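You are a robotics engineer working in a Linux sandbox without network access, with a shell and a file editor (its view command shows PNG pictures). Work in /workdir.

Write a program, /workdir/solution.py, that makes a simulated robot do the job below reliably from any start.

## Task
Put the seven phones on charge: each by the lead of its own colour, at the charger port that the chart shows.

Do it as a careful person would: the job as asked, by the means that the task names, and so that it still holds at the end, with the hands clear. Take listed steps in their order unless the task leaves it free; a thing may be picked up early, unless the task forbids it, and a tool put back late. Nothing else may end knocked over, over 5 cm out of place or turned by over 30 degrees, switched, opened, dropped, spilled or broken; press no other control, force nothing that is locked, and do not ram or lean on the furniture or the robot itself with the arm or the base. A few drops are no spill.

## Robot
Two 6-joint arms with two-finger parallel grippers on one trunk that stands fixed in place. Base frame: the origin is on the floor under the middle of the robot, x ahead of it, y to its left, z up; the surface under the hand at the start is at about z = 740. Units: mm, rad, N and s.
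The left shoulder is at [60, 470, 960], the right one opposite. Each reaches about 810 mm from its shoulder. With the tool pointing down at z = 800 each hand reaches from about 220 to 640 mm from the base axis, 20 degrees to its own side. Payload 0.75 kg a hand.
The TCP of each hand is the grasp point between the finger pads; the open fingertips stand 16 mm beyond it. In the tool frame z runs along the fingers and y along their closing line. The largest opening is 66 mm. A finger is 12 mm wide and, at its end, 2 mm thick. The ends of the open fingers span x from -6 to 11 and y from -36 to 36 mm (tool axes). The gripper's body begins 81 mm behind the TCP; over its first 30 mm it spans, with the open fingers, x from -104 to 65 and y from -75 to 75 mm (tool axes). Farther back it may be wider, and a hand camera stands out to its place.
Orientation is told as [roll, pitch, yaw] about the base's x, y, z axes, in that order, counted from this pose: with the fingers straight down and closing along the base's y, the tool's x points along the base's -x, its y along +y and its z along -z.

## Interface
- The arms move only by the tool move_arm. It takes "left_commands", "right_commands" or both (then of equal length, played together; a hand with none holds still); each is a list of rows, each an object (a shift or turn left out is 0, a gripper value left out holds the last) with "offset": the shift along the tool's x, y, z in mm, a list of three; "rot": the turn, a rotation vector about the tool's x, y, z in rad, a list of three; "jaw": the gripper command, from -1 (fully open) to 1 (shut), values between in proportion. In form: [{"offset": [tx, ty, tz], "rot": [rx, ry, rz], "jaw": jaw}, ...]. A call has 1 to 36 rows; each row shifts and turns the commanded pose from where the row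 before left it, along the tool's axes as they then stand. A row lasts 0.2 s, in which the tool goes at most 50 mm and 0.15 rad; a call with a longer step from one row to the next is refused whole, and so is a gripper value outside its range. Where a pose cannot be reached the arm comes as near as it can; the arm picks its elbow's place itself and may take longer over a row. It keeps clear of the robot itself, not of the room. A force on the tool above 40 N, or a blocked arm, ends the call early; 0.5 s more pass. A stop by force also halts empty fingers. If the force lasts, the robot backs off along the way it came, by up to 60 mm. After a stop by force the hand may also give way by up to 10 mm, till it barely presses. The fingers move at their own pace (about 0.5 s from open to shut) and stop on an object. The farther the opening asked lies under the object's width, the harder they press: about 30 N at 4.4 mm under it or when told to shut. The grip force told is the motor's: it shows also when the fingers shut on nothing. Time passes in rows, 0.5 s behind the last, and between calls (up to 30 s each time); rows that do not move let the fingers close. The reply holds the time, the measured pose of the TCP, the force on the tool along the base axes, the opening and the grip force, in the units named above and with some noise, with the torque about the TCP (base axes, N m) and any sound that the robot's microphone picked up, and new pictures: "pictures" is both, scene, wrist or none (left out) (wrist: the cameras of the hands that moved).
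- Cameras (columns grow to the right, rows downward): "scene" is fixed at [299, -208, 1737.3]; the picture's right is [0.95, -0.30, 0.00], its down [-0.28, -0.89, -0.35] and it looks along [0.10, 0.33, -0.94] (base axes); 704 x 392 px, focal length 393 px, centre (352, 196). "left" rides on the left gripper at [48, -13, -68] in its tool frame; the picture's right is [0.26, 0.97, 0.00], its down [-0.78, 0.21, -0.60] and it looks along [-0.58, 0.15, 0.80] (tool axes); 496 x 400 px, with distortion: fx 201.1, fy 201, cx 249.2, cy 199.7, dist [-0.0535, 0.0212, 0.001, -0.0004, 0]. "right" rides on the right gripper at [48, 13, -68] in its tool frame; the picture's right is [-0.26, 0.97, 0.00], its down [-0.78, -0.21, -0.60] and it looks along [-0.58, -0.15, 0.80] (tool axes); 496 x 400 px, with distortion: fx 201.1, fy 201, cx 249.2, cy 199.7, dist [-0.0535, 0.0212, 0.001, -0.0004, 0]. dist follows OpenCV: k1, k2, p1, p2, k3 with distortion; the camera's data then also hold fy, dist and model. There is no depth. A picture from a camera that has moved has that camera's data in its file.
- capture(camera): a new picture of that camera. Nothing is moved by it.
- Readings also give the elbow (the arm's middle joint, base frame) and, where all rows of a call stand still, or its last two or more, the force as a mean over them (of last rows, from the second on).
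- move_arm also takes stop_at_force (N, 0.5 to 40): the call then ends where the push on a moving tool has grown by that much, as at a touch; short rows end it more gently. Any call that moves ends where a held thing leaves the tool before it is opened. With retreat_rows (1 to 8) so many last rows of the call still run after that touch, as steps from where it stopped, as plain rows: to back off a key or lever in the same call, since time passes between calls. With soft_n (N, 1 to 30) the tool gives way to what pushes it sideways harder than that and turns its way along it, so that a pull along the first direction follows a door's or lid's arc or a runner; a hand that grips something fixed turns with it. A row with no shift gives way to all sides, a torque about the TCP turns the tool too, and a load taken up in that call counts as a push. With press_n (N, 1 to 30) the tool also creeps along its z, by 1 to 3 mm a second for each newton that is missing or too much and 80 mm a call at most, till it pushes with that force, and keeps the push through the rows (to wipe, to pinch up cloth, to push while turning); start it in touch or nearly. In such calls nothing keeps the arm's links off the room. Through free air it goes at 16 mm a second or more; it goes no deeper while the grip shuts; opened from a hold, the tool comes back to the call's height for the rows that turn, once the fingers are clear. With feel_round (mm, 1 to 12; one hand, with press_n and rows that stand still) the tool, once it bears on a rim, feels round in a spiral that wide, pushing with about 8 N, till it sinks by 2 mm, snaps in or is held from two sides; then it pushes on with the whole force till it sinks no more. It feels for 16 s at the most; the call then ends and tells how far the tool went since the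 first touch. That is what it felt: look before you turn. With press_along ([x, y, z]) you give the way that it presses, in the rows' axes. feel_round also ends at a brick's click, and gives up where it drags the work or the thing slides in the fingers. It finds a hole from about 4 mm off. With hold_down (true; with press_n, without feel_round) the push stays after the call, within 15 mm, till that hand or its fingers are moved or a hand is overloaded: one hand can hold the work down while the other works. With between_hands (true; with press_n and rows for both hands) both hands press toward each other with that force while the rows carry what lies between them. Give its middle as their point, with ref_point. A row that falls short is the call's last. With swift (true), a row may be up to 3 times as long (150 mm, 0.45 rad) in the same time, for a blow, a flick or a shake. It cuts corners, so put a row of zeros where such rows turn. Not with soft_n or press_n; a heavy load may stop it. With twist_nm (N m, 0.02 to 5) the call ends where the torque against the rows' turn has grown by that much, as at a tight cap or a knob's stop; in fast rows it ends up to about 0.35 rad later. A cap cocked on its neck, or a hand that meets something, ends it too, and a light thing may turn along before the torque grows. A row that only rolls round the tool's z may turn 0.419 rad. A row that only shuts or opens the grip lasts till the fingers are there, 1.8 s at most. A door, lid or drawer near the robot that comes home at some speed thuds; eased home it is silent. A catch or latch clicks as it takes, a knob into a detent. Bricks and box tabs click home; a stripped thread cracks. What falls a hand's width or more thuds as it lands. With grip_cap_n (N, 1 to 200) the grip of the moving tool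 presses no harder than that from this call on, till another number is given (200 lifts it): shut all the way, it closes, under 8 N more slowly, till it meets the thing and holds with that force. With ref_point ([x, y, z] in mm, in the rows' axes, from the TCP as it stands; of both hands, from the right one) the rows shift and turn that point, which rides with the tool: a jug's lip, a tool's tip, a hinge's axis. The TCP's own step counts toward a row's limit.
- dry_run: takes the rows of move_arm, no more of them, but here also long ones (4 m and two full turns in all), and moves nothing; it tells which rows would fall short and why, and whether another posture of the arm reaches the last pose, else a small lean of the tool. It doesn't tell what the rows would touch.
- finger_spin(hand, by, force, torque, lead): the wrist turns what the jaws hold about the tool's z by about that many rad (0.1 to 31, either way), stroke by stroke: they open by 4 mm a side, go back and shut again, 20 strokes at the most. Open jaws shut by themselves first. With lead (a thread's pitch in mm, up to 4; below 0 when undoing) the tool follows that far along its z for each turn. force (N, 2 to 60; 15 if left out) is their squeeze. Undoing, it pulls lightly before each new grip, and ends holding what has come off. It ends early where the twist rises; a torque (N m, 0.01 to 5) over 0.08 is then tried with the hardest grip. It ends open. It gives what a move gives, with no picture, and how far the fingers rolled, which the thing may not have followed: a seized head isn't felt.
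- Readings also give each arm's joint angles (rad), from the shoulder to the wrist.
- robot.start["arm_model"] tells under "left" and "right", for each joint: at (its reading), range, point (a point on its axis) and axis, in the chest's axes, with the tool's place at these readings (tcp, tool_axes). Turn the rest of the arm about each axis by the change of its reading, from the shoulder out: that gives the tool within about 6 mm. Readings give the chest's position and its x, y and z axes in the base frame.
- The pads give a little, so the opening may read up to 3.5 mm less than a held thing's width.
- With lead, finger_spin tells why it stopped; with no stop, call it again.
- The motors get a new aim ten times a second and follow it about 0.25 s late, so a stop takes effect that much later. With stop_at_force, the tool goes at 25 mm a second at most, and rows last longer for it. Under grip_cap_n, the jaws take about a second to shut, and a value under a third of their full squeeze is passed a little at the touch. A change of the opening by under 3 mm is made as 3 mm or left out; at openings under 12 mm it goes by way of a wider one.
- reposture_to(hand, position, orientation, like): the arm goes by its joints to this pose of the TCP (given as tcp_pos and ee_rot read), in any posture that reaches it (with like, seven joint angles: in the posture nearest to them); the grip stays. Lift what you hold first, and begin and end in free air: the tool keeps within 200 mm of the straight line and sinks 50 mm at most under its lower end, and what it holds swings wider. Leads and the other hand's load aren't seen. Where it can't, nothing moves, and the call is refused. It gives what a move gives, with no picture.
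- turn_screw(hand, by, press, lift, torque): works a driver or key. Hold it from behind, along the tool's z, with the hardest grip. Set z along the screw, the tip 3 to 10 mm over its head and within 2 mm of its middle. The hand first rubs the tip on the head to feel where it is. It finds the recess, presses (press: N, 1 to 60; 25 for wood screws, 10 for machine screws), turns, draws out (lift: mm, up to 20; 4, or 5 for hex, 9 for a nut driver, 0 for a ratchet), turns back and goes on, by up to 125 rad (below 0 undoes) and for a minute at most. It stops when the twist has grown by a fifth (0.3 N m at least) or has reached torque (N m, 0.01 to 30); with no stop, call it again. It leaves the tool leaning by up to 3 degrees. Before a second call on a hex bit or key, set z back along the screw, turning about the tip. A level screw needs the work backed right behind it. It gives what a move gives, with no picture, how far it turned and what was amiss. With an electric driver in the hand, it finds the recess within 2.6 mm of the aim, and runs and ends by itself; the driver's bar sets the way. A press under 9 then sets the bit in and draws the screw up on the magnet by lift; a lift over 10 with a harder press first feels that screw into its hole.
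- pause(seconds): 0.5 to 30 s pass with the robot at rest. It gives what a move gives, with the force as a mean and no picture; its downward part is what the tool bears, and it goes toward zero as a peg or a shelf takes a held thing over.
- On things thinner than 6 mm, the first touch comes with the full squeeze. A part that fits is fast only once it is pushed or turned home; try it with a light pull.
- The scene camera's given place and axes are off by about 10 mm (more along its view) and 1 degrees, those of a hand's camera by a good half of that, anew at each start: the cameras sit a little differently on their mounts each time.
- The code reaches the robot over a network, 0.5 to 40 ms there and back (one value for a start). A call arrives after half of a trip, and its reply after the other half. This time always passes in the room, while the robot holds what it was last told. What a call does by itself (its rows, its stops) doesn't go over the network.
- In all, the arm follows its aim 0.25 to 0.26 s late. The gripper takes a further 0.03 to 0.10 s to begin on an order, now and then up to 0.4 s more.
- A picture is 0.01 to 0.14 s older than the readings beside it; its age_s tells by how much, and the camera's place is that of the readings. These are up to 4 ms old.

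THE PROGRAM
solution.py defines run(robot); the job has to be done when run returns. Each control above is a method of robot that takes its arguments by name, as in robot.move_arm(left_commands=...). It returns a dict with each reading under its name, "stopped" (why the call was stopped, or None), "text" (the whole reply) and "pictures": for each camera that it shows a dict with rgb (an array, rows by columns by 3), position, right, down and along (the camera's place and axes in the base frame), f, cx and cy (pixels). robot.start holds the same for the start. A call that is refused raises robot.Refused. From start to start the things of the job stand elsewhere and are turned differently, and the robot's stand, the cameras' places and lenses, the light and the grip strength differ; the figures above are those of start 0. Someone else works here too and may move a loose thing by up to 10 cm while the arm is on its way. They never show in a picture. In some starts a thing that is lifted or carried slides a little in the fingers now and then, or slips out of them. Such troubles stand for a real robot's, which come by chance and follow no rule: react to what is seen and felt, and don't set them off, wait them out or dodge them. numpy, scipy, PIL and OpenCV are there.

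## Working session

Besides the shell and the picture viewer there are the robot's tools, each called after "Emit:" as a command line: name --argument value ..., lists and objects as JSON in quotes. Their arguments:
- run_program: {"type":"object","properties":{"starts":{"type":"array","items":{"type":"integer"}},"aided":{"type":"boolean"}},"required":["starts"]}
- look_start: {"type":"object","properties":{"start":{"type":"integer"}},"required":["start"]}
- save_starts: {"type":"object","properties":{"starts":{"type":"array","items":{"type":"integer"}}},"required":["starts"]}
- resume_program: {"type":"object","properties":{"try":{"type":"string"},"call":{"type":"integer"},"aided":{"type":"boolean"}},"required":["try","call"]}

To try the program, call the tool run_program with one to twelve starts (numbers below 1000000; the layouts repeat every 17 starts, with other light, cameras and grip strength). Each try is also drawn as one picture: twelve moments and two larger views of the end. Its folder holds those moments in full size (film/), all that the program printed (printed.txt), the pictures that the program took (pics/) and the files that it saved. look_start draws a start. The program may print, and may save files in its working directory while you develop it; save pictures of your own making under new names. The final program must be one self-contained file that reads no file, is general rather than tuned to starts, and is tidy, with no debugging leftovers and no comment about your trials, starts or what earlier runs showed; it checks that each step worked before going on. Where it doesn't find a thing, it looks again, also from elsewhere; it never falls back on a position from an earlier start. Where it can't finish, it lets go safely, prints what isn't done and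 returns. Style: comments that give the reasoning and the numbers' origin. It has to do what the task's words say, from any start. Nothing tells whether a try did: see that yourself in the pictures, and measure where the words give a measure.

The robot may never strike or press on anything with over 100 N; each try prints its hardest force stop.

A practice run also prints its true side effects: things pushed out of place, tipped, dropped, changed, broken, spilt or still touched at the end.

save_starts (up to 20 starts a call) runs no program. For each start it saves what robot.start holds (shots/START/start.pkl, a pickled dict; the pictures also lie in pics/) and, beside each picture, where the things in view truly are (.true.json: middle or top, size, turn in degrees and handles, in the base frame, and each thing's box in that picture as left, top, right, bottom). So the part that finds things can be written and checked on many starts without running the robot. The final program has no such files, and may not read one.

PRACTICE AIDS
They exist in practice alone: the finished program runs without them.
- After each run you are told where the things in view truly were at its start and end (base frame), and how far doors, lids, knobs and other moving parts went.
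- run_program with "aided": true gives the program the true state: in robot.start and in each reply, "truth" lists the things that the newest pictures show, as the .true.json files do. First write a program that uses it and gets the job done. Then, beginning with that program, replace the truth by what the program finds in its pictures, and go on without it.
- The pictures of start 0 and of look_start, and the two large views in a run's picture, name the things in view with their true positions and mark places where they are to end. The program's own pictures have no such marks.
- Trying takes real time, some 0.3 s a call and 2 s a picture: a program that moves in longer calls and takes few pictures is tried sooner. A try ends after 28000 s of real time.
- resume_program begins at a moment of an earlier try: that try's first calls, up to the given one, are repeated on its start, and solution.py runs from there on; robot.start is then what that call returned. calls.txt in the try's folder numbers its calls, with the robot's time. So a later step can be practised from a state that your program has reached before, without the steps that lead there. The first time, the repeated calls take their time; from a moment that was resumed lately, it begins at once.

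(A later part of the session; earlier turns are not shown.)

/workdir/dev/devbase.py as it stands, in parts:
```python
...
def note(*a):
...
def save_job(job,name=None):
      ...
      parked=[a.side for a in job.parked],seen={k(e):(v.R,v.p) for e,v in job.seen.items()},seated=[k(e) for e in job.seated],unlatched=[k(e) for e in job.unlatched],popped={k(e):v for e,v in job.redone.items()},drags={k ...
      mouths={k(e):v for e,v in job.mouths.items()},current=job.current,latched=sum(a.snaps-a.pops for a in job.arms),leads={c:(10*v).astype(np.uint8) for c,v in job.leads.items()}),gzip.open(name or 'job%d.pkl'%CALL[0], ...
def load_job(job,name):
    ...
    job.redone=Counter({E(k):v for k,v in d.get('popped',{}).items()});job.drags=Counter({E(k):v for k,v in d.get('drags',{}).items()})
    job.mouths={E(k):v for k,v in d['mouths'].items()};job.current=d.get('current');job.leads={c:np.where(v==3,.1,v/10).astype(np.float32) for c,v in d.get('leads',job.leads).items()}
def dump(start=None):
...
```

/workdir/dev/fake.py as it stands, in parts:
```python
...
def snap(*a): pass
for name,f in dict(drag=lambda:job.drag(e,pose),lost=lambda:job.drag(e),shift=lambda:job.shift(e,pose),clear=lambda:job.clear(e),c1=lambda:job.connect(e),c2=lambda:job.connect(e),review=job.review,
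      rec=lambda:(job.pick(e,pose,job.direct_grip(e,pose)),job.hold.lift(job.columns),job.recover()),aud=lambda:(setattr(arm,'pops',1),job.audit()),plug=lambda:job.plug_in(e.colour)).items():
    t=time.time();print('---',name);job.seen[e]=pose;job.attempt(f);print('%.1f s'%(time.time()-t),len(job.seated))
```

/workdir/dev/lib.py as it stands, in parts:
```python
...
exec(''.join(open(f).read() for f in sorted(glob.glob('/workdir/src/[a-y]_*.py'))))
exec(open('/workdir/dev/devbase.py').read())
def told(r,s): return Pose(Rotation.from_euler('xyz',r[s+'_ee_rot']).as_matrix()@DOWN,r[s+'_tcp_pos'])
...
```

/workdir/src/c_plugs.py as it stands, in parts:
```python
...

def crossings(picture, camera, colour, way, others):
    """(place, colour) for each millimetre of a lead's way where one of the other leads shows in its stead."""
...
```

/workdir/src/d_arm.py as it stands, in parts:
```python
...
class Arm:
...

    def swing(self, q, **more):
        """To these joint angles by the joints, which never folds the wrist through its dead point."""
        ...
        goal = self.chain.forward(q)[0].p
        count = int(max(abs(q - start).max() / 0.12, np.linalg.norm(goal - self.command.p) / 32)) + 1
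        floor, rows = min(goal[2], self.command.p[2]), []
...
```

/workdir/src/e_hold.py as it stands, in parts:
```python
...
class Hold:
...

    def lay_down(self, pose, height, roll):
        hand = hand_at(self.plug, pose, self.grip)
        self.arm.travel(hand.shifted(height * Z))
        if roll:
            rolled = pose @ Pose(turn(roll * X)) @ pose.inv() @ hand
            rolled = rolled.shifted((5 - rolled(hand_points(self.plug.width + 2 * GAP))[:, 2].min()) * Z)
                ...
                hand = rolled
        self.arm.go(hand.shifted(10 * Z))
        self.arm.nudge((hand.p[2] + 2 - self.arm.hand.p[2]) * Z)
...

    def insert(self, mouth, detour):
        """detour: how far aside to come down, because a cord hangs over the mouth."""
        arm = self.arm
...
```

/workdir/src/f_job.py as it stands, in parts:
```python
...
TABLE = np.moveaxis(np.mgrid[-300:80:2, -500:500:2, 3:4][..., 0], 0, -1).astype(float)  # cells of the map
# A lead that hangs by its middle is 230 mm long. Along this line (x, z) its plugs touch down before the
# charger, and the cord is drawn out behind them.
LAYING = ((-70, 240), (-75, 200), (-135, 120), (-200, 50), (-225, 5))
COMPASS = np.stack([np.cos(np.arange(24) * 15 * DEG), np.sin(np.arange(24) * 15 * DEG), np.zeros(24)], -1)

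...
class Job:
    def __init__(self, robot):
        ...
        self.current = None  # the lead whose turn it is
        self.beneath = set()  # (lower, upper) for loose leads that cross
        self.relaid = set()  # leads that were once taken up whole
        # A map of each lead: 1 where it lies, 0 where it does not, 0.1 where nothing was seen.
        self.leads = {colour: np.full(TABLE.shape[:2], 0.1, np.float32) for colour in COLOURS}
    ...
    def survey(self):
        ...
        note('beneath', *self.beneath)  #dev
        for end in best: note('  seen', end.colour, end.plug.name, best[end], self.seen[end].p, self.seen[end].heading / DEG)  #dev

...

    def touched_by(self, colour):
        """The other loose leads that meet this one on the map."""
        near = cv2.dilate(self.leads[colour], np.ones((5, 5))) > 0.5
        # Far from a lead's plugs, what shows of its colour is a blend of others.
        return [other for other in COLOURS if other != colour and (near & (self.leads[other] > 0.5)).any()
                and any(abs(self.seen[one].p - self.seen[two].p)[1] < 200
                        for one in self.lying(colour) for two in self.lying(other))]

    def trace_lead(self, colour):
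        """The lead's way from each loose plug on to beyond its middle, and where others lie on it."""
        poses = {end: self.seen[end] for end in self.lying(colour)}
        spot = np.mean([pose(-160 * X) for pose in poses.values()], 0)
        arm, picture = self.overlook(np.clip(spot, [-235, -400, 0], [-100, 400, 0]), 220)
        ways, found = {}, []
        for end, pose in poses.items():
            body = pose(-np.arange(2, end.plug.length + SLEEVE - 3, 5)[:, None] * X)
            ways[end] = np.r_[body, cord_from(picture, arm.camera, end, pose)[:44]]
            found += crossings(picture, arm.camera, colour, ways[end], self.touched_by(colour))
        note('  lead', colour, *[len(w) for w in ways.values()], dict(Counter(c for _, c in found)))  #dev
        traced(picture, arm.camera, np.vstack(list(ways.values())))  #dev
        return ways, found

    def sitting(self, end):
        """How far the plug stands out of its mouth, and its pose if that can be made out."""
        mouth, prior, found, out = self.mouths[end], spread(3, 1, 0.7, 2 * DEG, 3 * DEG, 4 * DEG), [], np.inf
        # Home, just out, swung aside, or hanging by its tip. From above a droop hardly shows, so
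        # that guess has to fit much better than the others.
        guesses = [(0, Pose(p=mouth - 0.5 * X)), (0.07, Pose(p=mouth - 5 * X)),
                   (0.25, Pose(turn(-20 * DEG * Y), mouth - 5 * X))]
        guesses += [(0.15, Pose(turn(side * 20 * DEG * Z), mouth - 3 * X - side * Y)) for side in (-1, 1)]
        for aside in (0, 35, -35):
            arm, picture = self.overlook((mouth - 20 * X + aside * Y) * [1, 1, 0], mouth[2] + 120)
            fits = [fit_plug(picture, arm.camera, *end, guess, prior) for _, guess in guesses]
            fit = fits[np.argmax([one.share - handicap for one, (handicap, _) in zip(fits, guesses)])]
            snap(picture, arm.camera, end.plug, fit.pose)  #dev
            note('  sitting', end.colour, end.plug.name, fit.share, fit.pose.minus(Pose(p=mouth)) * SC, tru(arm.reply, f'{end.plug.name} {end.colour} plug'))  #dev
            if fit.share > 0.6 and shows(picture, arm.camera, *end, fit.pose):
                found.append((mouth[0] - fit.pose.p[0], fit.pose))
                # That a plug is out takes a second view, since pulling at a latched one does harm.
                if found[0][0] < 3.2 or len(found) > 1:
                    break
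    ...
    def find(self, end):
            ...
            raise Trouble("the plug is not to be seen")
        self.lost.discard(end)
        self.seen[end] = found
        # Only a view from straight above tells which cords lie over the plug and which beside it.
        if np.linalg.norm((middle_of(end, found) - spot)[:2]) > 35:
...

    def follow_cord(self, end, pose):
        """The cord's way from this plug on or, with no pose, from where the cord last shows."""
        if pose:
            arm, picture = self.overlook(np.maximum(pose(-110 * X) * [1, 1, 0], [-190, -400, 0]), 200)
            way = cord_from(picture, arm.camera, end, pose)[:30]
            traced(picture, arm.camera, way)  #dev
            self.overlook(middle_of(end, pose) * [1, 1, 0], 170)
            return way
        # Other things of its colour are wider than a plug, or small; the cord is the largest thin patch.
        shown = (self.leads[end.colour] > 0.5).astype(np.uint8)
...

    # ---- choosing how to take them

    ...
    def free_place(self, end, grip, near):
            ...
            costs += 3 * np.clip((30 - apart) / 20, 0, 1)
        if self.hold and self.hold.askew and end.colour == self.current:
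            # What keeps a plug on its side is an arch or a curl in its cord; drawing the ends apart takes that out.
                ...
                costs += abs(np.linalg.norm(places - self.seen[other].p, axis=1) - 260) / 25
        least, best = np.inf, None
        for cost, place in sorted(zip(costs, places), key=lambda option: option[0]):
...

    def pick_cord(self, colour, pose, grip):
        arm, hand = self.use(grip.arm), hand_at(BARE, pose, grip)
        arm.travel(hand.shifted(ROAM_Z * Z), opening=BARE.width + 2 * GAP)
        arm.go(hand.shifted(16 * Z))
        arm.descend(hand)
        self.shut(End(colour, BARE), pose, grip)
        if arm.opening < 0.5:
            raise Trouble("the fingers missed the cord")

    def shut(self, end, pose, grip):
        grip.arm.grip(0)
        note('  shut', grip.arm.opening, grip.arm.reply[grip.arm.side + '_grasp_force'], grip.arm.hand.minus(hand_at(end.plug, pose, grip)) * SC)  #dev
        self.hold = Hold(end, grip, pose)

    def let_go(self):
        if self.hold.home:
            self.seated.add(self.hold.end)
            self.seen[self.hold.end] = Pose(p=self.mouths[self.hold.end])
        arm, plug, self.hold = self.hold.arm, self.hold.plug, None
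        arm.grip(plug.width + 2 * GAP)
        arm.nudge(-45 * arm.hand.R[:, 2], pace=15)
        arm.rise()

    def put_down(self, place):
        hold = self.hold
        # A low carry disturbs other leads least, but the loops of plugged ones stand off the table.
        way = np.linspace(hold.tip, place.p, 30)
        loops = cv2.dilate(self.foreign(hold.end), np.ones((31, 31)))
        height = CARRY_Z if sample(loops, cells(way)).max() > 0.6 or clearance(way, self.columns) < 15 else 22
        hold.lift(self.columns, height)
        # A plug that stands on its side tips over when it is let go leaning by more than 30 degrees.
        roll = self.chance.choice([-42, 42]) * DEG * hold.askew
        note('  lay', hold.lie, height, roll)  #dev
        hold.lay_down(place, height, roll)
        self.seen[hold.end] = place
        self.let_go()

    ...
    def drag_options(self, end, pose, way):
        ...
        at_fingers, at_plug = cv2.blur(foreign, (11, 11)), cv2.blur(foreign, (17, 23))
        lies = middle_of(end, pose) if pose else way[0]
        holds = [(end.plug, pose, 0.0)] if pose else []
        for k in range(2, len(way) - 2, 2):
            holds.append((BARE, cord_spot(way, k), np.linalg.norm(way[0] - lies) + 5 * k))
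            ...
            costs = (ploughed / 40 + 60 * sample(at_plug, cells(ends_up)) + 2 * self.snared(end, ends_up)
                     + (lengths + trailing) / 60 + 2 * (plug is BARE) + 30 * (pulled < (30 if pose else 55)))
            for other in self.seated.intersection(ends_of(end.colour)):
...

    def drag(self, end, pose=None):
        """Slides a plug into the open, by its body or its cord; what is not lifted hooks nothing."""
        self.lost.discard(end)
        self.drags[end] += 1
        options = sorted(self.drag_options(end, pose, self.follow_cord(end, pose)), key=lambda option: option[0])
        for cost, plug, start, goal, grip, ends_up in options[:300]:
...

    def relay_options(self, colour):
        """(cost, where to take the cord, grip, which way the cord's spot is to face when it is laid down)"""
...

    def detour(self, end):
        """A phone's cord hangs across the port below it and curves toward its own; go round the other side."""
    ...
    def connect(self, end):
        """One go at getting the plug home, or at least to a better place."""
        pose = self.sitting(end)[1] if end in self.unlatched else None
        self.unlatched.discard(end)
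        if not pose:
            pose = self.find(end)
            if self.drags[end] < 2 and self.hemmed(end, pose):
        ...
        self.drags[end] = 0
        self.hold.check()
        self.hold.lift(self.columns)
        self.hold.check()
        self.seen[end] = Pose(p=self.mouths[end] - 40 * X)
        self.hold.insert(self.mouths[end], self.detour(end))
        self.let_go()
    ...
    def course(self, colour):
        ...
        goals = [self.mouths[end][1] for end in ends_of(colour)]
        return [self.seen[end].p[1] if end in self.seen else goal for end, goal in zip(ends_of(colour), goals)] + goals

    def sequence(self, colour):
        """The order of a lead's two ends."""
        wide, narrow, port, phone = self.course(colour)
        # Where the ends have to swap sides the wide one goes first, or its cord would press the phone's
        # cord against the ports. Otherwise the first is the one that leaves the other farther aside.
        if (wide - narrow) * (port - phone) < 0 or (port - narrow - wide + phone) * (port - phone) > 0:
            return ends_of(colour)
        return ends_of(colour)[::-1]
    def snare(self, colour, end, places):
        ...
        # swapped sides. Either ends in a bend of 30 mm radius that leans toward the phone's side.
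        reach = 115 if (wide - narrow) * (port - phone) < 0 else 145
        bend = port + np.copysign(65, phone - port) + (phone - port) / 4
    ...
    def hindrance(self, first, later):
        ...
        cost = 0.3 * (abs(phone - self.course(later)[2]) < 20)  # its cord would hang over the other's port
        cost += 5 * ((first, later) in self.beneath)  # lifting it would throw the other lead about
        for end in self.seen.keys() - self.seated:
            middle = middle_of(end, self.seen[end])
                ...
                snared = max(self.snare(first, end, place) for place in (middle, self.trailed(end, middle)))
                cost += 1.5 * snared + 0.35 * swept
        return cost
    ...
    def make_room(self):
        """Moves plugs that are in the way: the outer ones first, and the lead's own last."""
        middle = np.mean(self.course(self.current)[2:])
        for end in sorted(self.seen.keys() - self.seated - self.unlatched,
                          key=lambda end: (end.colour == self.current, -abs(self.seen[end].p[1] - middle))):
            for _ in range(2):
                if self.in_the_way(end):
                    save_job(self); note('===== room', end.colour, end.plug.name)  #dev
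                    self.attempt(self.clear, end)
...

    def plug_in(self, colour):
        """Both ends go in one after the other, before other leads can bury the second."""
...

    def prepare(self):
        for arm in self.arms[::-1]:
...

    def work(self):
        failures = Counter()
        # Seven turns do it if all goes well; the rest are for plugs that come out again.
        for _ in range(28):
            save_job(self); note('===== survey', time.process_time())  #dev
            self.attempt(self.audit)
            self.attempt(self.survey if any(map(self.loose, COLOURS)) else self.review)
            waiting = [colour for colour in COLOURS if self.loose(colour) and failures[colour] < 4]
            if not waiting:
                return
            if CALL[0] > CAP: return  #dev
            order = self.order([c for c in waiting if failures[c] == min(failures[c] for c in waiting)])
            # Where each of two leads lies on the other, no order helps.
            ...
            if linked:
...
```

View /workdir/v/a.png

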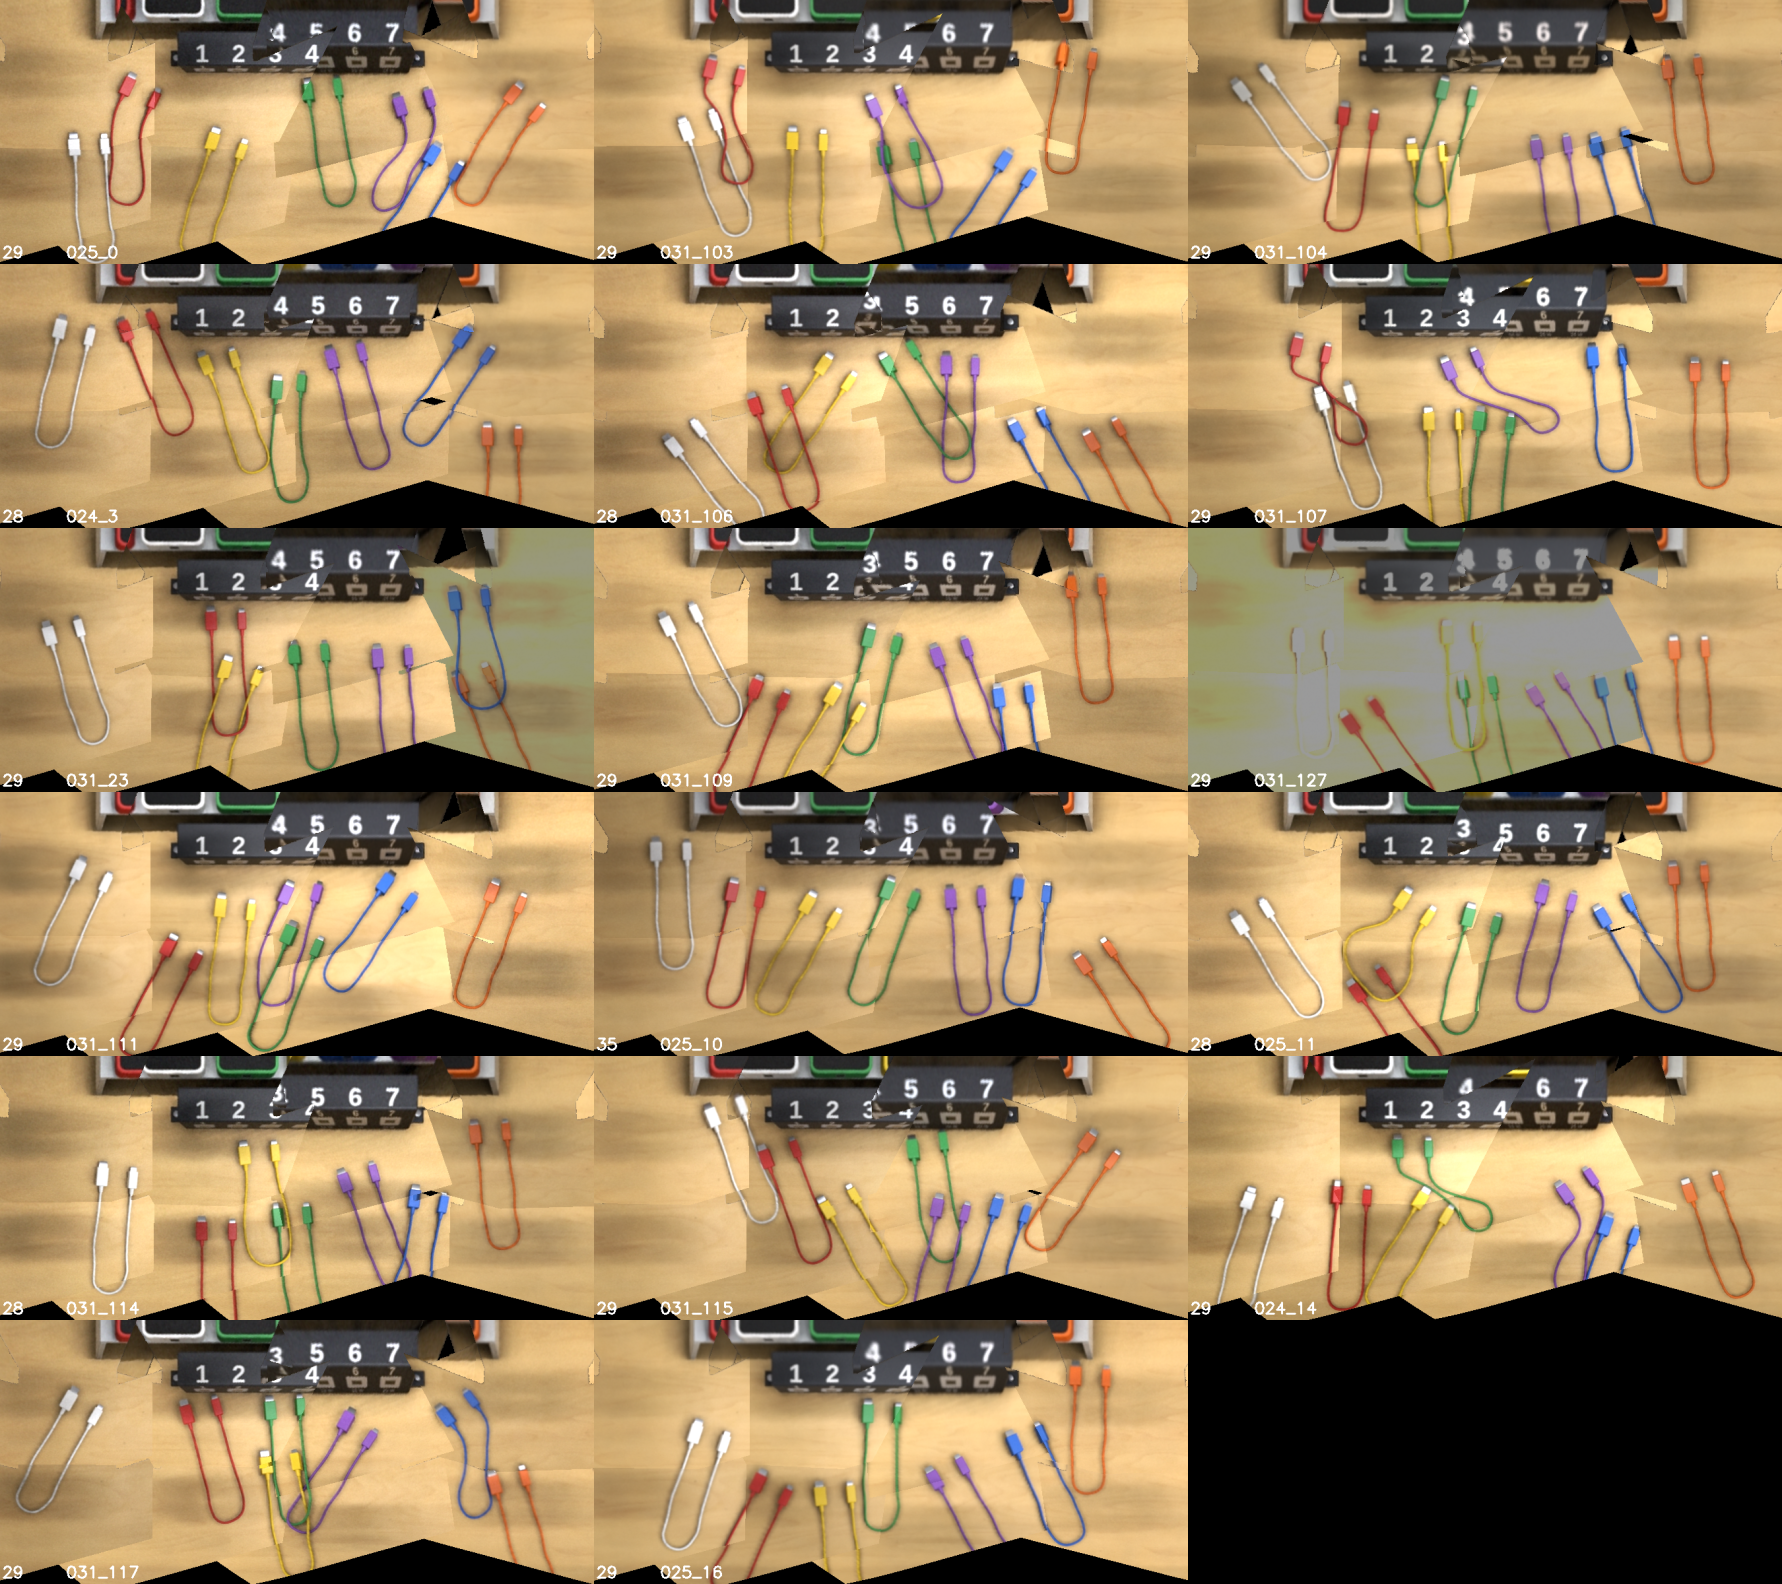

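View /workdir/v/b.png

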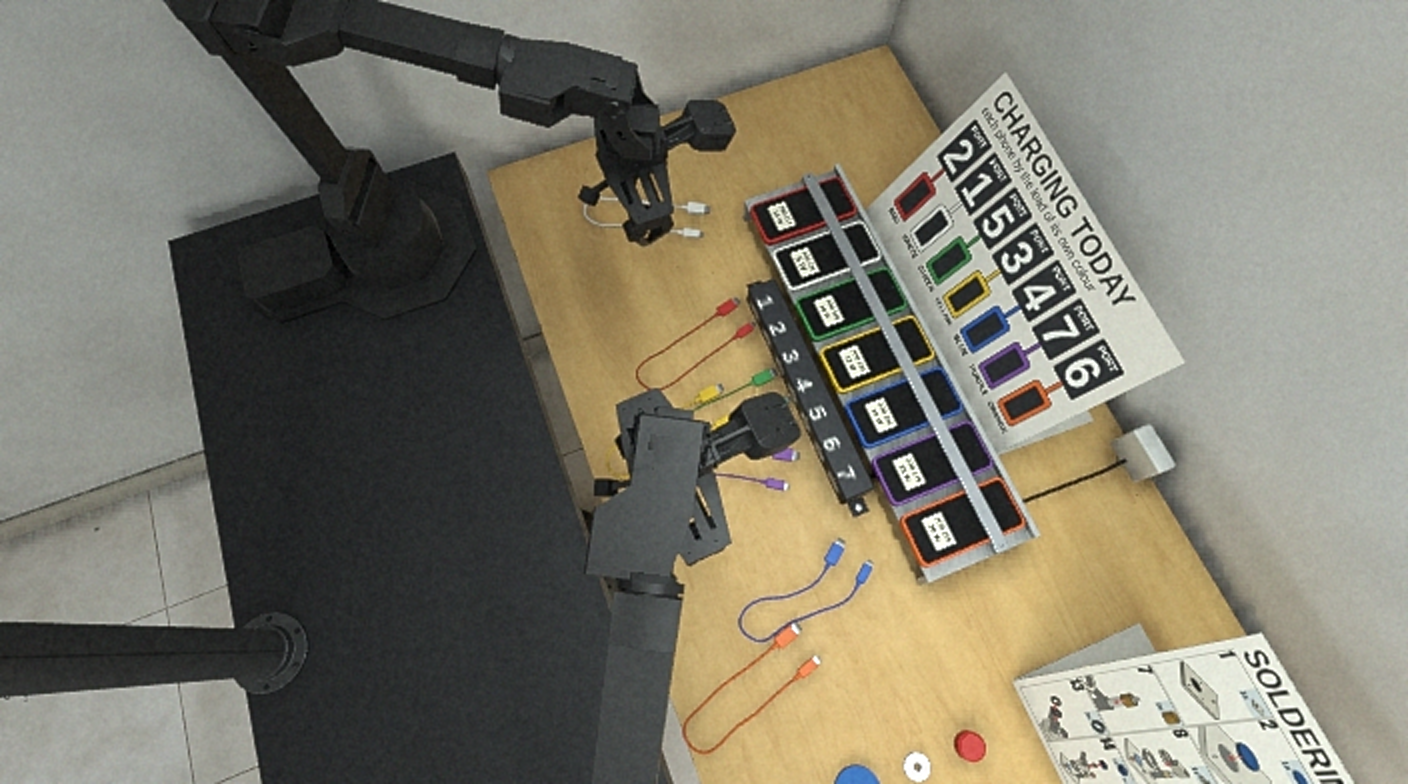

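```bash
cd /workdir
python - <<'E'
import re
def cut(s,a,b):
    i=s.index(a);j=s.index(b,i);return s[:i],s[j:]
def swap(s,a,b,new):
    h,t=cut(s,a,b);return h+new+t
def rep(s,a,b):
    assert s.count(a)==1,(s.count(a),a);return s.replace(a,b)

p='src/c_plugs.py';s=open(p).read()
s=s[:s.index('def crossings')]+'''def crossings(picture, camera, colour, way, other):
    """The millimetres along a lead's way at which another lead shows in its stead."""
    fine = np.linspace(way[:-1], way[1:], 5, endpoint=False, axis=1).reshape(-1, 3)
    across = np.cross(Z, unit(np.gradient(fine, axis=0)))
    uv = picture.pixels(camera.inv()(fine + np.array([0, -1, 1])[:, None, None] * across))
    gone = sample(likeness(picture, colour), uv).max(0) < 0
    gone &= picture.inside(uv[0]) & (sample(picture.fingers, uv[0]) == 0)
    return np.flatnonzero(gone & (sample(lead_likeness(picture, other), uv[0]) > 0.2))
'''
open(p,'w').write(s)

p='src/d_arm.py';s=open(p).read()
s=rep(s,"def swing(self, q, **more):","def swing(self, q, pace=32.0, **more):")
s=rep(s,"np.linalg.norm(goal - self.command.p) / 32)) + 1","np.linalg.norm(goal - self.command.p) / pace)) + 1")
open(p,'w').write(s)

p='src/e_hold.py';s=open(p).read()
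s=swap(s,"        if roll:\n","        self.arm.go(hand.shifted(10 * Z))",'''        for roll in rolls:
            rolled = pose @ Pose(turn(roll * X)) @ pose.inv() @ hand
            rolled = rolled.shifted((5 - rolled(hand_points(self.plug.width + 2 * GAP))[:, 2].min()) * Z)
            if self.arm.ease(rolled) > 0 and abs(self.arm.needs(rolled) - self.arm.q).max() < 1.2:
                hand = rolled
                break
''')
s=rep(s,"def lay_down(self, pose, height, roll):","def lay_down(self, pose, height, rolls):")
s=rep(s,'''    def insert(self, mouth, detour):
''','''    def pull(self):
        """Pulls straight back, ever harder, until the plug is out of its mouth."""
        arm, start, free, pops = self.arm, self.tip, self.arm.command, self.arm.pops
        for force in range(4, 41, 3):
            pulling = free.shifted(arm.in_base((self.tip - start) * X))
            try:
                arm.finish(arm.rows_to(pulling.moved(arm.give(self.inside.p, -force * X)), 20, 1))
            except Trouble:
                break
            note('  pull', force, self.tip - start, arm.force, arm.pops > pops)  #dev
            if arm.pops > pops or start[0] - self.tip[0] > self.plug.tongue:
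                break
        out = arm.pops > pops or start[0] - self.tip[0] > self.plug.tongue
        arm.finish(arm.rows_to(free.shifted(arm.in_base(-30 * out * X)), 10))
        if not out:
            raise Trouble("the plug does not come out")

    def insert(self, mouth, detour):
''')
open(p,'w').write(s)

p='src/f_job.py';s=open(p).read()
s=swap(s,"# A lead that hangs by its middle","COMPASS = np",'''# How to lay down a lead that hangs from the hand, as (way still to go, height) in parts of its length:
# first its lower end touches down, then the cord is drawn out from there.
LAYING = ((0.65, 1), (0.62, 0.83), (0.38, 0.5), (0.1, 0.2), (0, 0.02))
MIDDLE = 46  # steps of 5 mm from a plug's shoulder to the middle of the cord
''')
s=rep(s,'''        self.beneath = set()  # (lower, upper) for loose leads that cross
        self.relaid = set()  # leads that were once taken up whole
''','''        self.beneath = set()  # (lower, upper) for leads that cross
        self.pinned = set()  # loose ends whose cord runs under another lead
        self.untidy = set()  # leads that have to be laid down afresh
''')
s=swap(s,"        self.beneath = set()\n        for colour in filter","        for end in best: note(",'''        self.beneath, self.pinned = set(), set()
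        for colour in COLOURS:
            if len(self.loose(colour)) == 2 and self.lying(colour) and self.touched_by(colour):
                self.trace_lead(colour)
        note('beneath', *self.beneath, 'pinned', *[e.colour + e.plug.name[0] for e in self.pinned])  #dev
''')
s=swap(s,"    def touched_by(self, colour):","    def sitting(self, end):",'''    def touched_by(self, colour):
        """The other leads that meet this one on the map."""
        near = cv2.dilate(self.leads[colour], np.ones((5, 5))) > 0.5
        # Far from a lead's plugs, what shows of its colour is a blend of others.
        return [other for other in COLOURS if other != colour and (near & (self.leads[other] > 0.5)).any()
                and abs(np.subtract.outer(self.course(colour)[:2], self.course(other)[:2])).min() < 200]

    def trace_lead(self, colour):
        """The lead's way from each loose plug on to beyond its middle; notes what lies on it."""
        poses, ways = {end: self.seen[end] for end in self.lying(colour)}, []
        spot = np.mean([pose(-160 * X) for pose in poses.values()], 0)
        arm, picture = self.overlook(np.clip(spot, [-235, -400, 0], [-100, 400, 0]), 220)
        for end, pose in poses.items():
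            body = pose(-np.arange(2, end.plug.length + SLEEVE - 3, 5)[:, None] * X)
            ways.append(np.r_[body, cord_from(picture, arm.camera, end, pose)][:MIDDLE + 8])
            for other in self.touched_by(colour):
                # A cord is 4 mm thick; a single millimetre of another colour may be a blend.
                if len(covered := crossings(picture, arm.camera, colour, ways[-1], other)) > 1:
                    self.beneath.add((colour, other))
                    if end.plug.length + SLEEVE < covered[-1] and covered[0] < 5 * MIDDLE:
                        self.pinned.add(end)
                    note('  covered', colour, end.plug.name, other, covered[0], covered[-1])  #dev
        traced(picture, arm.camera, np.vstack(ways))  #dev
        return ways

    def stray_cord(self, colour):
        """The longest piece that shows of a cord, for when no plug leads to it."""
        # Other things of its colour are wider than a plug, or small; the cord is the largest thin patch.
        shown = (self.leads[colour] > 0.5).astype(np.uint8)
        shown &= 1 - cv2.dilate(cv2.erode(shown, np.ones((12, 12))), np.ones((27, 27)))
        _, patches, boxes, _ = cv2.connectedComponentsWithStats(cv2.dilate(shown, np.ones((7, 7))))
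        spans = 2 * np.hypot(boxes[1:, 2], boxes[1:, 3])
        if spans.max(initial=0) < 80:
            raise Trouble(f"the {colour} cord is not to be seen")
        lying = TABLE[(patches == 1 + np.argmax(spans)) & (shown > 0)]
        arm, picture = self.overlook(np.r_[self.chance.uniform(-230, -170), np.median(lying[:, 1]), 0], 240)
        way = max((trace_cord(picture, arm.camera, colour, start, np.arange(0, 360, 10) * DEG)
                   for start in self.chance.choice(lying, 4)), key=len)
        way = trace_cord(picture, arm.camera, colour, way[-1], np.arange(0, 360, 10) * DEG)
        traced(picture, arm.camera, way)  #dev
        return way

''')
s=swap(s,"    def follow_cord(self, end, pose):","    # ---- choosing how to take them",'''    def follow_cord(self, end, pose):
        """The first 150 mm of the cord's way from this plug on."""
        arm, picture = self.overlook(np.maximum(pose(-110 * X) * [1, 1, 0], [-190, -400, 0]), 200)
        way = cord_from(picture, arm.camera, end, pose)[:30]
        traced(picture, arm.camera, way)  #dev
        self.overlook(middle_of(end, pose) * [1, 1, 0], 170)
        return way

''')
s=swap(s,"        if self.hold and self.hold.askew and end.colour == self.current:","        least, best = np.inf, None","")
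s=swap(s,"    def pick_cord(self, colour, pose, grip):","    def shut(self",'''    def pick_cord(self, colour, pose, grip):
        arm, hand = self.use(grip.arm), hand_at(BARE, pose, grip)
        arm.travel(hand.shifted(ROAM_Z * Z), opening=BARE.width + 2 * GAP)
        arm.go(hand.shifted(45 * Z), look=True)
        picture = arm.picture()
        arm.locate(picture)
        # A cord that stands off the table was seen out of place; from right above, it is not.
        strip = np.moveaxis(np.mgrid[-8:5:2, -15:16, 0:1][..., 0], 0, -1)
        like = sample(likeness(picture, colour), picture.pixels(arm.camera.inv()(pose(strip)))).mean(0)
        k = np.argmax(np.convolve(like + 1, [0.2] * 5, "same") - abs(strip[0, :, 1]) / 30)
        note('  cord', k - 15, like[k])  #dev
        if like[k] < -0.3:
            raise Trouble(f"the {colour} cord is not where it was seen")
        pose = pose @ Pose(p=strip[0, k] * Y)
        arm.go(hand_at(BARE, pose, grip).shifted(16 * Z))
        arm.descend(hand_at(BARE, pose, grip))
        self.shut(End(colour, BARE), pose, grip)
        # The pads press a cord to about 2 mm.
        if not 0.4 < arm.opening < 4.2:
            raise Trouble(f"the fingers did not shut on the {colour} cord alone")

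    def unplug(self, end, grip):
        """Takes a plug out of its mouth, by the way that it would go in."""
        arm, pose, aside = self.use(grip.arm), Pose(p=self.mouths[end] - 0.6 * X), self.detour(end) * Y
        hand = hand_at(end.plug, pose, grip)
        arm.travel(hand.shifted(aside + ROAM_Z * Z), opening=end.plug.width + 2 * GAP)
        for shift in (aside + 45 * Z, aside + 15 * Z, 15 * Z):
            arm.go(hand.shifted(shift), look=True)
            arm.locate(arm.picture())
        arm.descend(hand)
        self.shut(end, pose, grip)
        self.hold.check()
        self.hold.pull()
        arm.nudge(aside)

''')
s=rep(s,'''        roll = self.chance.choice([-42, 42]) * DEG * hold.askew
        note('  lay', hold.lie, height, roll)  #dev
        hold.lay_down(place, height, roll)
''','''        rolls = self.chance.permutation([-42, 42]) * DEG if hold.askew else []
        note('  lay', hold.lie, height, rolls)  #dev
        hold.lay_down(place, height, rolls)
''')
s=rep(s,'''        lies = middle_of(end, pose) if pose else way[0]
        holds = [(end.plug, pose, 0.0)] if pose else []
''','''        lies, holds = middle_of(end, pose), [(end.plug, pose, 0.0)]
''')
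s=rep(s,"(pulled < (30 if pose else 55))","(pulled < 30)")
s=rep(s,"def drag(self, end, pose=None):","def drag(self, end, pose):")
s=rep(s,'''        self.lost.discard(end)
        self.drags[end] += 1
''','''        self.drags[end] += 1
''')
s=swap(s,"    def relay_options(self, colour):","    def detour(self, end):",'''    def laying(self, arm, length, facing):
        """The hand's way for laying out the current lead, of which this length hangs from the fingers.

        facing: how the fingers are to face, counted from the direction in which the hanging end comes to lie.
        """
        colour, (x, y, _) = self.current, np.moveaxis(TABLE, -1, 0)
        # It must stay on the table and out of the plugged leads' loops; lying on loose ones is the lesser evil.
        ground = 30.0 * ((x < -290) | (x > -15) | (y < -410) | (y > 450))
        for other in COLOURS.keys() - {colour}:
            ground += 20 * (self.leads[other] > 0.5)
            if not self.loose(other):
                ground = np.maximum(ground, 12 * self.snare(other, End(colour, WIDE), TABLE))
        plugs = np.mgrid[length - 95:length - 20:5, -50:51:5, 0:1].reshape(3, -1).T
        cord = np.mgrid[-10:length - 95:5, -40:41:5, 0:1].reshape(3, -1).T
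        ground, goal = ground.astype(np.float32), np.mean(self.course(colour)[2:])

        def cost(place):
            return (sample(ground, cells(place(plugs))).mean() + sample(ground, cells(place(cord))).mean() / 2
                    + abs(place.heading) + abs(place(0.8 * length * X)[1] - goal) / 150)

        places = [Pose(turn(heading * DEG * Z), spot) for heading in range(-90, 91, 15)
                  for spot in np.mgrid[-265:-204:15, -400:441:20, 0:1].reshape(3, -1).T]
        for place in sorted(places, key=cost):
            if cost(place) > 9:
                break
            way = [hand_at(BARE, place @ Pose(turn(facing * Z), ahead * length * X), Grip(arm, 0, 0))
                   .shifted(height * length * Z) for ahead, height in LAYING]
            if all(arm.ease(hand) > 2 for hand in way):
                note('  laying', arm.side, length, place.p, place.heading / DEG, cost(place))  #dev
                return way
        raise Trouble(f"there is no room to lay the {colour} lead down afresh")

    def lay_out(self, way):
        arm = self.hold.arm
        for end in ends_of(self.hold.end.colour):
            self.seen.pop(end, None)
        arm.travel(way[0], pace=15)
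        for hand in way[1:]:
            arm.go(hand, pace=8)
        self.let_go()

    def middle_grips(self, ways, middles):
        """(cost, where to take the cord, grip, steps from its middle)"""
        for way, middle in zip(ways, middles):
            foreign = self.foreign(End(self.current, BARE), None, way)
            for k in range(max(middle - 18, 2), len(way) - 2, 2):
                start = cord_spot(way, k)
                crossed = under(foreign, start, -25, 25, 0, 4).mean()
                for ease, drawback, grip in self.grips(BARE, start, foreign):
                    if not grip.lean and grip.arm.ease(hand_at(BARE, start, grip).shifted(150 * Z)) > 0:
                        yield drawback + 150 * crossed - min(ease, 8) / 2 + abs(k - middle) / 3, start, grip, abs(k - middle)

    def relay(self):
        """Takes the current lead up by its middle, which draws it out from under others, and lays it on top.

        The cord remembers the U that it first lay in, so it comes down in that shape with both plugs flat.
        """
        ways = self.trace_lead(self.current) if self.lying(self.current) else []
        options = list(self.middle_grips(ways, [MIDDLE] * 2))
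        if not options:
            ways = [self.stray_cord(self.current)]
            options = list(self.middle_grips(ways, [len(ways[0]) // 2]))
        if not options:
            raise Trouble(f"the middle of the {self.current} lead is out of reach")
        _, start, grip, off = min(options, key=lambda option: option[0])
        note('  relay', self.current, _, start.p, start.heading / DEG, off, grip.arm.side)  #dev
        # The inside of the bend has to face the plugs again, or the cord would be twisted.
        inside = start.inv()(np.vstack(ways).mean(0))[1]
        way = self.laying(grip.arm, 5 * (MIDDLE + off) + 10, -np.copysign(90 * DEG, inside))
        self.pick_cord(self.current, start, grip)
        grip.arm.nudge(150 * Z, pace=12)
        self.lay_out(way)
        if off < 12:
            self.untidy.discard(self.current)

    def draw_out(self, end):
        """Unplugs the one end of a tangled lead, and pulls it out far enough for its middle to lie free."""
        self.seated.remove(end)
        try:
            grip = self.direct_grip(end, Pose(p=self.mouths[end]))
            if grip is None:
                raise Trouble("no hand can take it")
            way = self.laying(grip.arm, 330, np.pi)
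        finally:
            self.seated.add(end)
        self.unplug(end, grip)
        self.seated.remove(end)
        self.hold.lift(self.columns, 150)
        self.lay_out([hand.shifted(3 * Z) for hand in way])

''')
s=rep(s,'''        pose = self.sitting(end)[1] if end in self.unlatched else None
        self.unlatched.discard(end)
        if not pose:
''','''        pose = sticking = self.sitting(end)[1] if end in self.unlatched else None
        self.unlatched.discard(end)
        if not sticking:
''')
s=rep(s,'''        self.hold.check()
        self.hold.lift(self.columns)
''','''        self.hold.check()
        if sticking:
            self.hold.pull()
        self.hold.lift(self.columns)
''')
s=rep(s,'''        return [self.seen[end].p[1] if end in self.seen else goal for end, goal in zip(ends_of(colour), goals)] + goals
''','''        return [self.seen[end].p[1] if end in self.seen else goal for end, goal in zip(ends_of(colour), goals)] + goals

    def swapping(self, colour):
        """Whether the ends have to swap sides, going by the way that they face."""
        wide, narrow = (self.seen.get(end, Pose(p=self.mouths[end])) for end in ends_of(colour))
        left = sum(turn(pose.heading * Z) @ Y for pose in (wide, narrow))
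        _, _, port, phone = self.course(colour)
        return (wide.p - narrow.p) @ left * (port - phone) < 0
''')
s=rep(s,"if (wide - narrow) * (port - phone) < 0 or (port","if self.swapping(colour) or (port")
s=rep(s,"reach = 115 if (wide - narrow) * (port - phone) < 0 else 145","reach = 115 if self.swapping(colour) else 145")
s=rep(s,'''        wide, narrow, port, phone = self.course(colour)
        if end.colour == colour:''','''        _, _, port, phone = self.course(colour)
        if end.colour == colour:''')
s=rep(s,"        cost += 5 * ((first, later) in self.beneath)  # lifting it would throw the other lead about\n","        cost += 4 * ((first, later) in self.beneath)  # it would have to be drawn out first\n")
s=rep(s,"cost += 1.5 * snared + 0.35 * swept","cost += (2.5 if end in self.pinned else 1.5) * snared + 0.35 * swept")
s=rep(s,'''        """Moves plugs that are in the way: the outer ones first, and the lead's own last."""
        middle = np.mean(self.course(self.current)[2:])
        for end in sorted(self.seen.keys() - self.seated - self.unlatched,
                          key=lambda end: (end.colour == self.current, -abs(self.seen[end].p[1] - middle))):
''','''        """Moves plugs that are in the way: the outer ones first, and the lead's own last."""
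        middle = np.mean(self.course(self.current)[2:])
        # A plug whose cord runs under another would be wound round that one; it is drawn out later.
        movable = [end for colour in COLOURS if colour == self.current or colour not in self.untidy
                   for end in self.lying(colour) if end not in self.pinned]
        for end in sorted(movable, key=lambda end: (end.colour == self.current, -abs(self.seen[end].p[1] - middle))):
''')
s=swap(s,"    def plug_in(self, colour):","    def prepare(self):",'''    def plug_in(self):
        """Both ends go in one after the other, before other leads can bury the second."""
        self.make_room()
        for end in self.sequence(self.current):
            mishaps = 0
            for _ in range(7):
                self.attempt(self.audit)
                if end in self.seated or mishaps > 2 or mishaps and end in self.lost:
                    break
                save_job(self); note('=====', end.colour, end.plug.name, time.process_time())  #dev
                mishaps += not self.attempt(self.connect, end)
            overview(self, self.mouths[end][1] * .5, end.colour + ' ' + end.plug.name)  #dev
            if end not in self.seated:
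                self.untidy.add(self.current)
                return False
        self.untidy.discard(self.current)
        return True

''')
s=s[:s.index("    def work(self):")]+'''    def work(self):
        failures, relays = Counter(), Counter()
        while max(arm.reply["clock"] for arm in self.arms) < PATIENCE:
            save_job(self); note('===== survey', time.process_time())  #dev
            self.attempt(self.audit)
            self.attempt(self.survey if any(map(self.loose, COLOURS)) else self.review)
            waiting = [colour for colour in COLOURS if self.loose(colour)]
            if not waiting:
                return
            if CALL[0] > CAP: return  #dev
            # A lead that gives trouble waits until the others are off the table.
            least = min(failures[colour] for colour in waiting)
            self.current = colour = self.order([colour for colour in waiting if failures[colour] == least])[0]
            if relays[colour] < 4 and (colour in self.untidy or self.pinned.intersection(ends_of(colour))):
                relays[colour] += 1
                seated = self.seated.intersection(ends_of(colour))
                save_job(self); note('===== relay', colour, 'out' if seated else 'x')  #dev
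                failures[colour] += not (self.attempt(self.draw_out, *seated) if seated else self.attempt(self.relay))
            else:
                relays[colour] = 0
                failures[colour] += not self.plug_in()
'''
s=rep(s,"MIDDLE = 46","PATIENCE = 7500  # seconds; five times what the job takes if all goes well\nMIDDLE = 46")
open(p,'w').write(s)

p='dev/devbase.py';s=open(p).read()
s=rep(s,"current=job.current,","current=job.current,untidy=job.untidy,")
s=rep(s,"job.current=d.get('current');","job.current=d.get('current');job.untidy=d.get('untidy',set());")
open(p,'w').write(s)
p='dev/fake.py';s=open(p).read()
s=rep(s,"lost=lambda:job.drag(e),","stray=lambda:print(len(job.stray_cord(e.colour))),")
s=rep(s,"plug=lambda:job.plug_in(e.colour)","plug=job.plug_in,out=lambda:job.draw_out(e)")
open(p,'w').write(s)
E
python dev/fake2.py 030_4:32 green | grep -v "seen\|down" | cut -c1-200; python dev/fake.py 021_7:245 green narrow | cut -c1-160 | grep -v "hemmed\|shut\|measure\|locate"
```

```text
{'red': ['yellow'], 'white': [], 'green': ['purple'], 'yellow': ['red'], 'blue': [], 'purple': ['green'], 'orange': []}
  covered green narrow purple 104 109
  covered yellow wide red 86 88
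  covered yellow narrow red 133 135
beneath (green purple) (yellow red) pinned yelloww yellown greenn
survey 9.20572829246521
order red purple green blue yellow white orange 10.96 [('ry', 3.8), ('pb', 3.0), ('gy', 3.9)]
('red', 'purple', 'green', 'blue', 'yellow', 'white', 'orange')
  covered green narrow purple 104 109
  relay green 2.29 [-126.22 -104.56    2.  ] 37.01 18 left
  laying left 330 [-250. -200.    0.] 60.00 1.37
  cord 0 -1.00
False 1.437589406967163
--- drag
  drag 0.26 bare [-112.19   -6.5     2.  ] -42.57 [-140.47   21.78    2.  ] [-68.11 -18.07   3.58] left 0.00 0
  cord 0 -1.00
TROUBLE the green cord is not where it was seen
the green cord is not where it was seen.
1.6 s 5
--- stray
36
1.8 s 5
--- shift
  place [-50.  10.   4.] 0.53 0.53
  place [-50.  10.   4.] 0.53 0.53
  shift left 30.00 18
  lay flat 78.00 []
0.3 s 5
--- clear
0.1 s 5
--- c1
  drag 0.33 bare [-112.17   -7.11    2.  ] -44.63 [-140.46   21.17    2.  ] [-67.91 -18.34   3.62] left 0.00 0
  cord 0 -1.00
TROUBLE the green cord is not where it was seen
the green cord is not where it was seen.
1.8 s 5
--- c2
  drag 0.20 bare [-112.17   -7.11    2.  ] -44.63 [-140.46   21.17    2.  ] [-67.91 -18.34   3.62] left 0.00 0
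  cord 0 -1.00
TROUBLE the green cord is not where it was seen
the green cord is not where it was seen.
1.9 s 5
--- review
UNSEAT red wide
UNSEAT white narrow
UNSEAT red narrow
1.3 s 2
--- rec
  grip (14 26.25 left 30.00 18)
  place [-50.   0.   4.] 0.47 0.47
  lay flat 78.00 []
0.2 s 2
--- aud
0.0 s 2
--- plug
===== room yellow narrow
===== green narrow 10.23
  grip (14 26.47 left 30.00 18)
  relaxed [5.39 0.17 0.07] [-11.3   8.4   0.7] True
0.5 s 3
--- out
  grip (14 6.31 left 30.00 15)
  laying left 330 [-265. -120.    0.] 45.00 1.58
  pull 4 [-7.15 -6.21 -3.72] [-11.3   8.4   0.7] False
0.8 s 2
```

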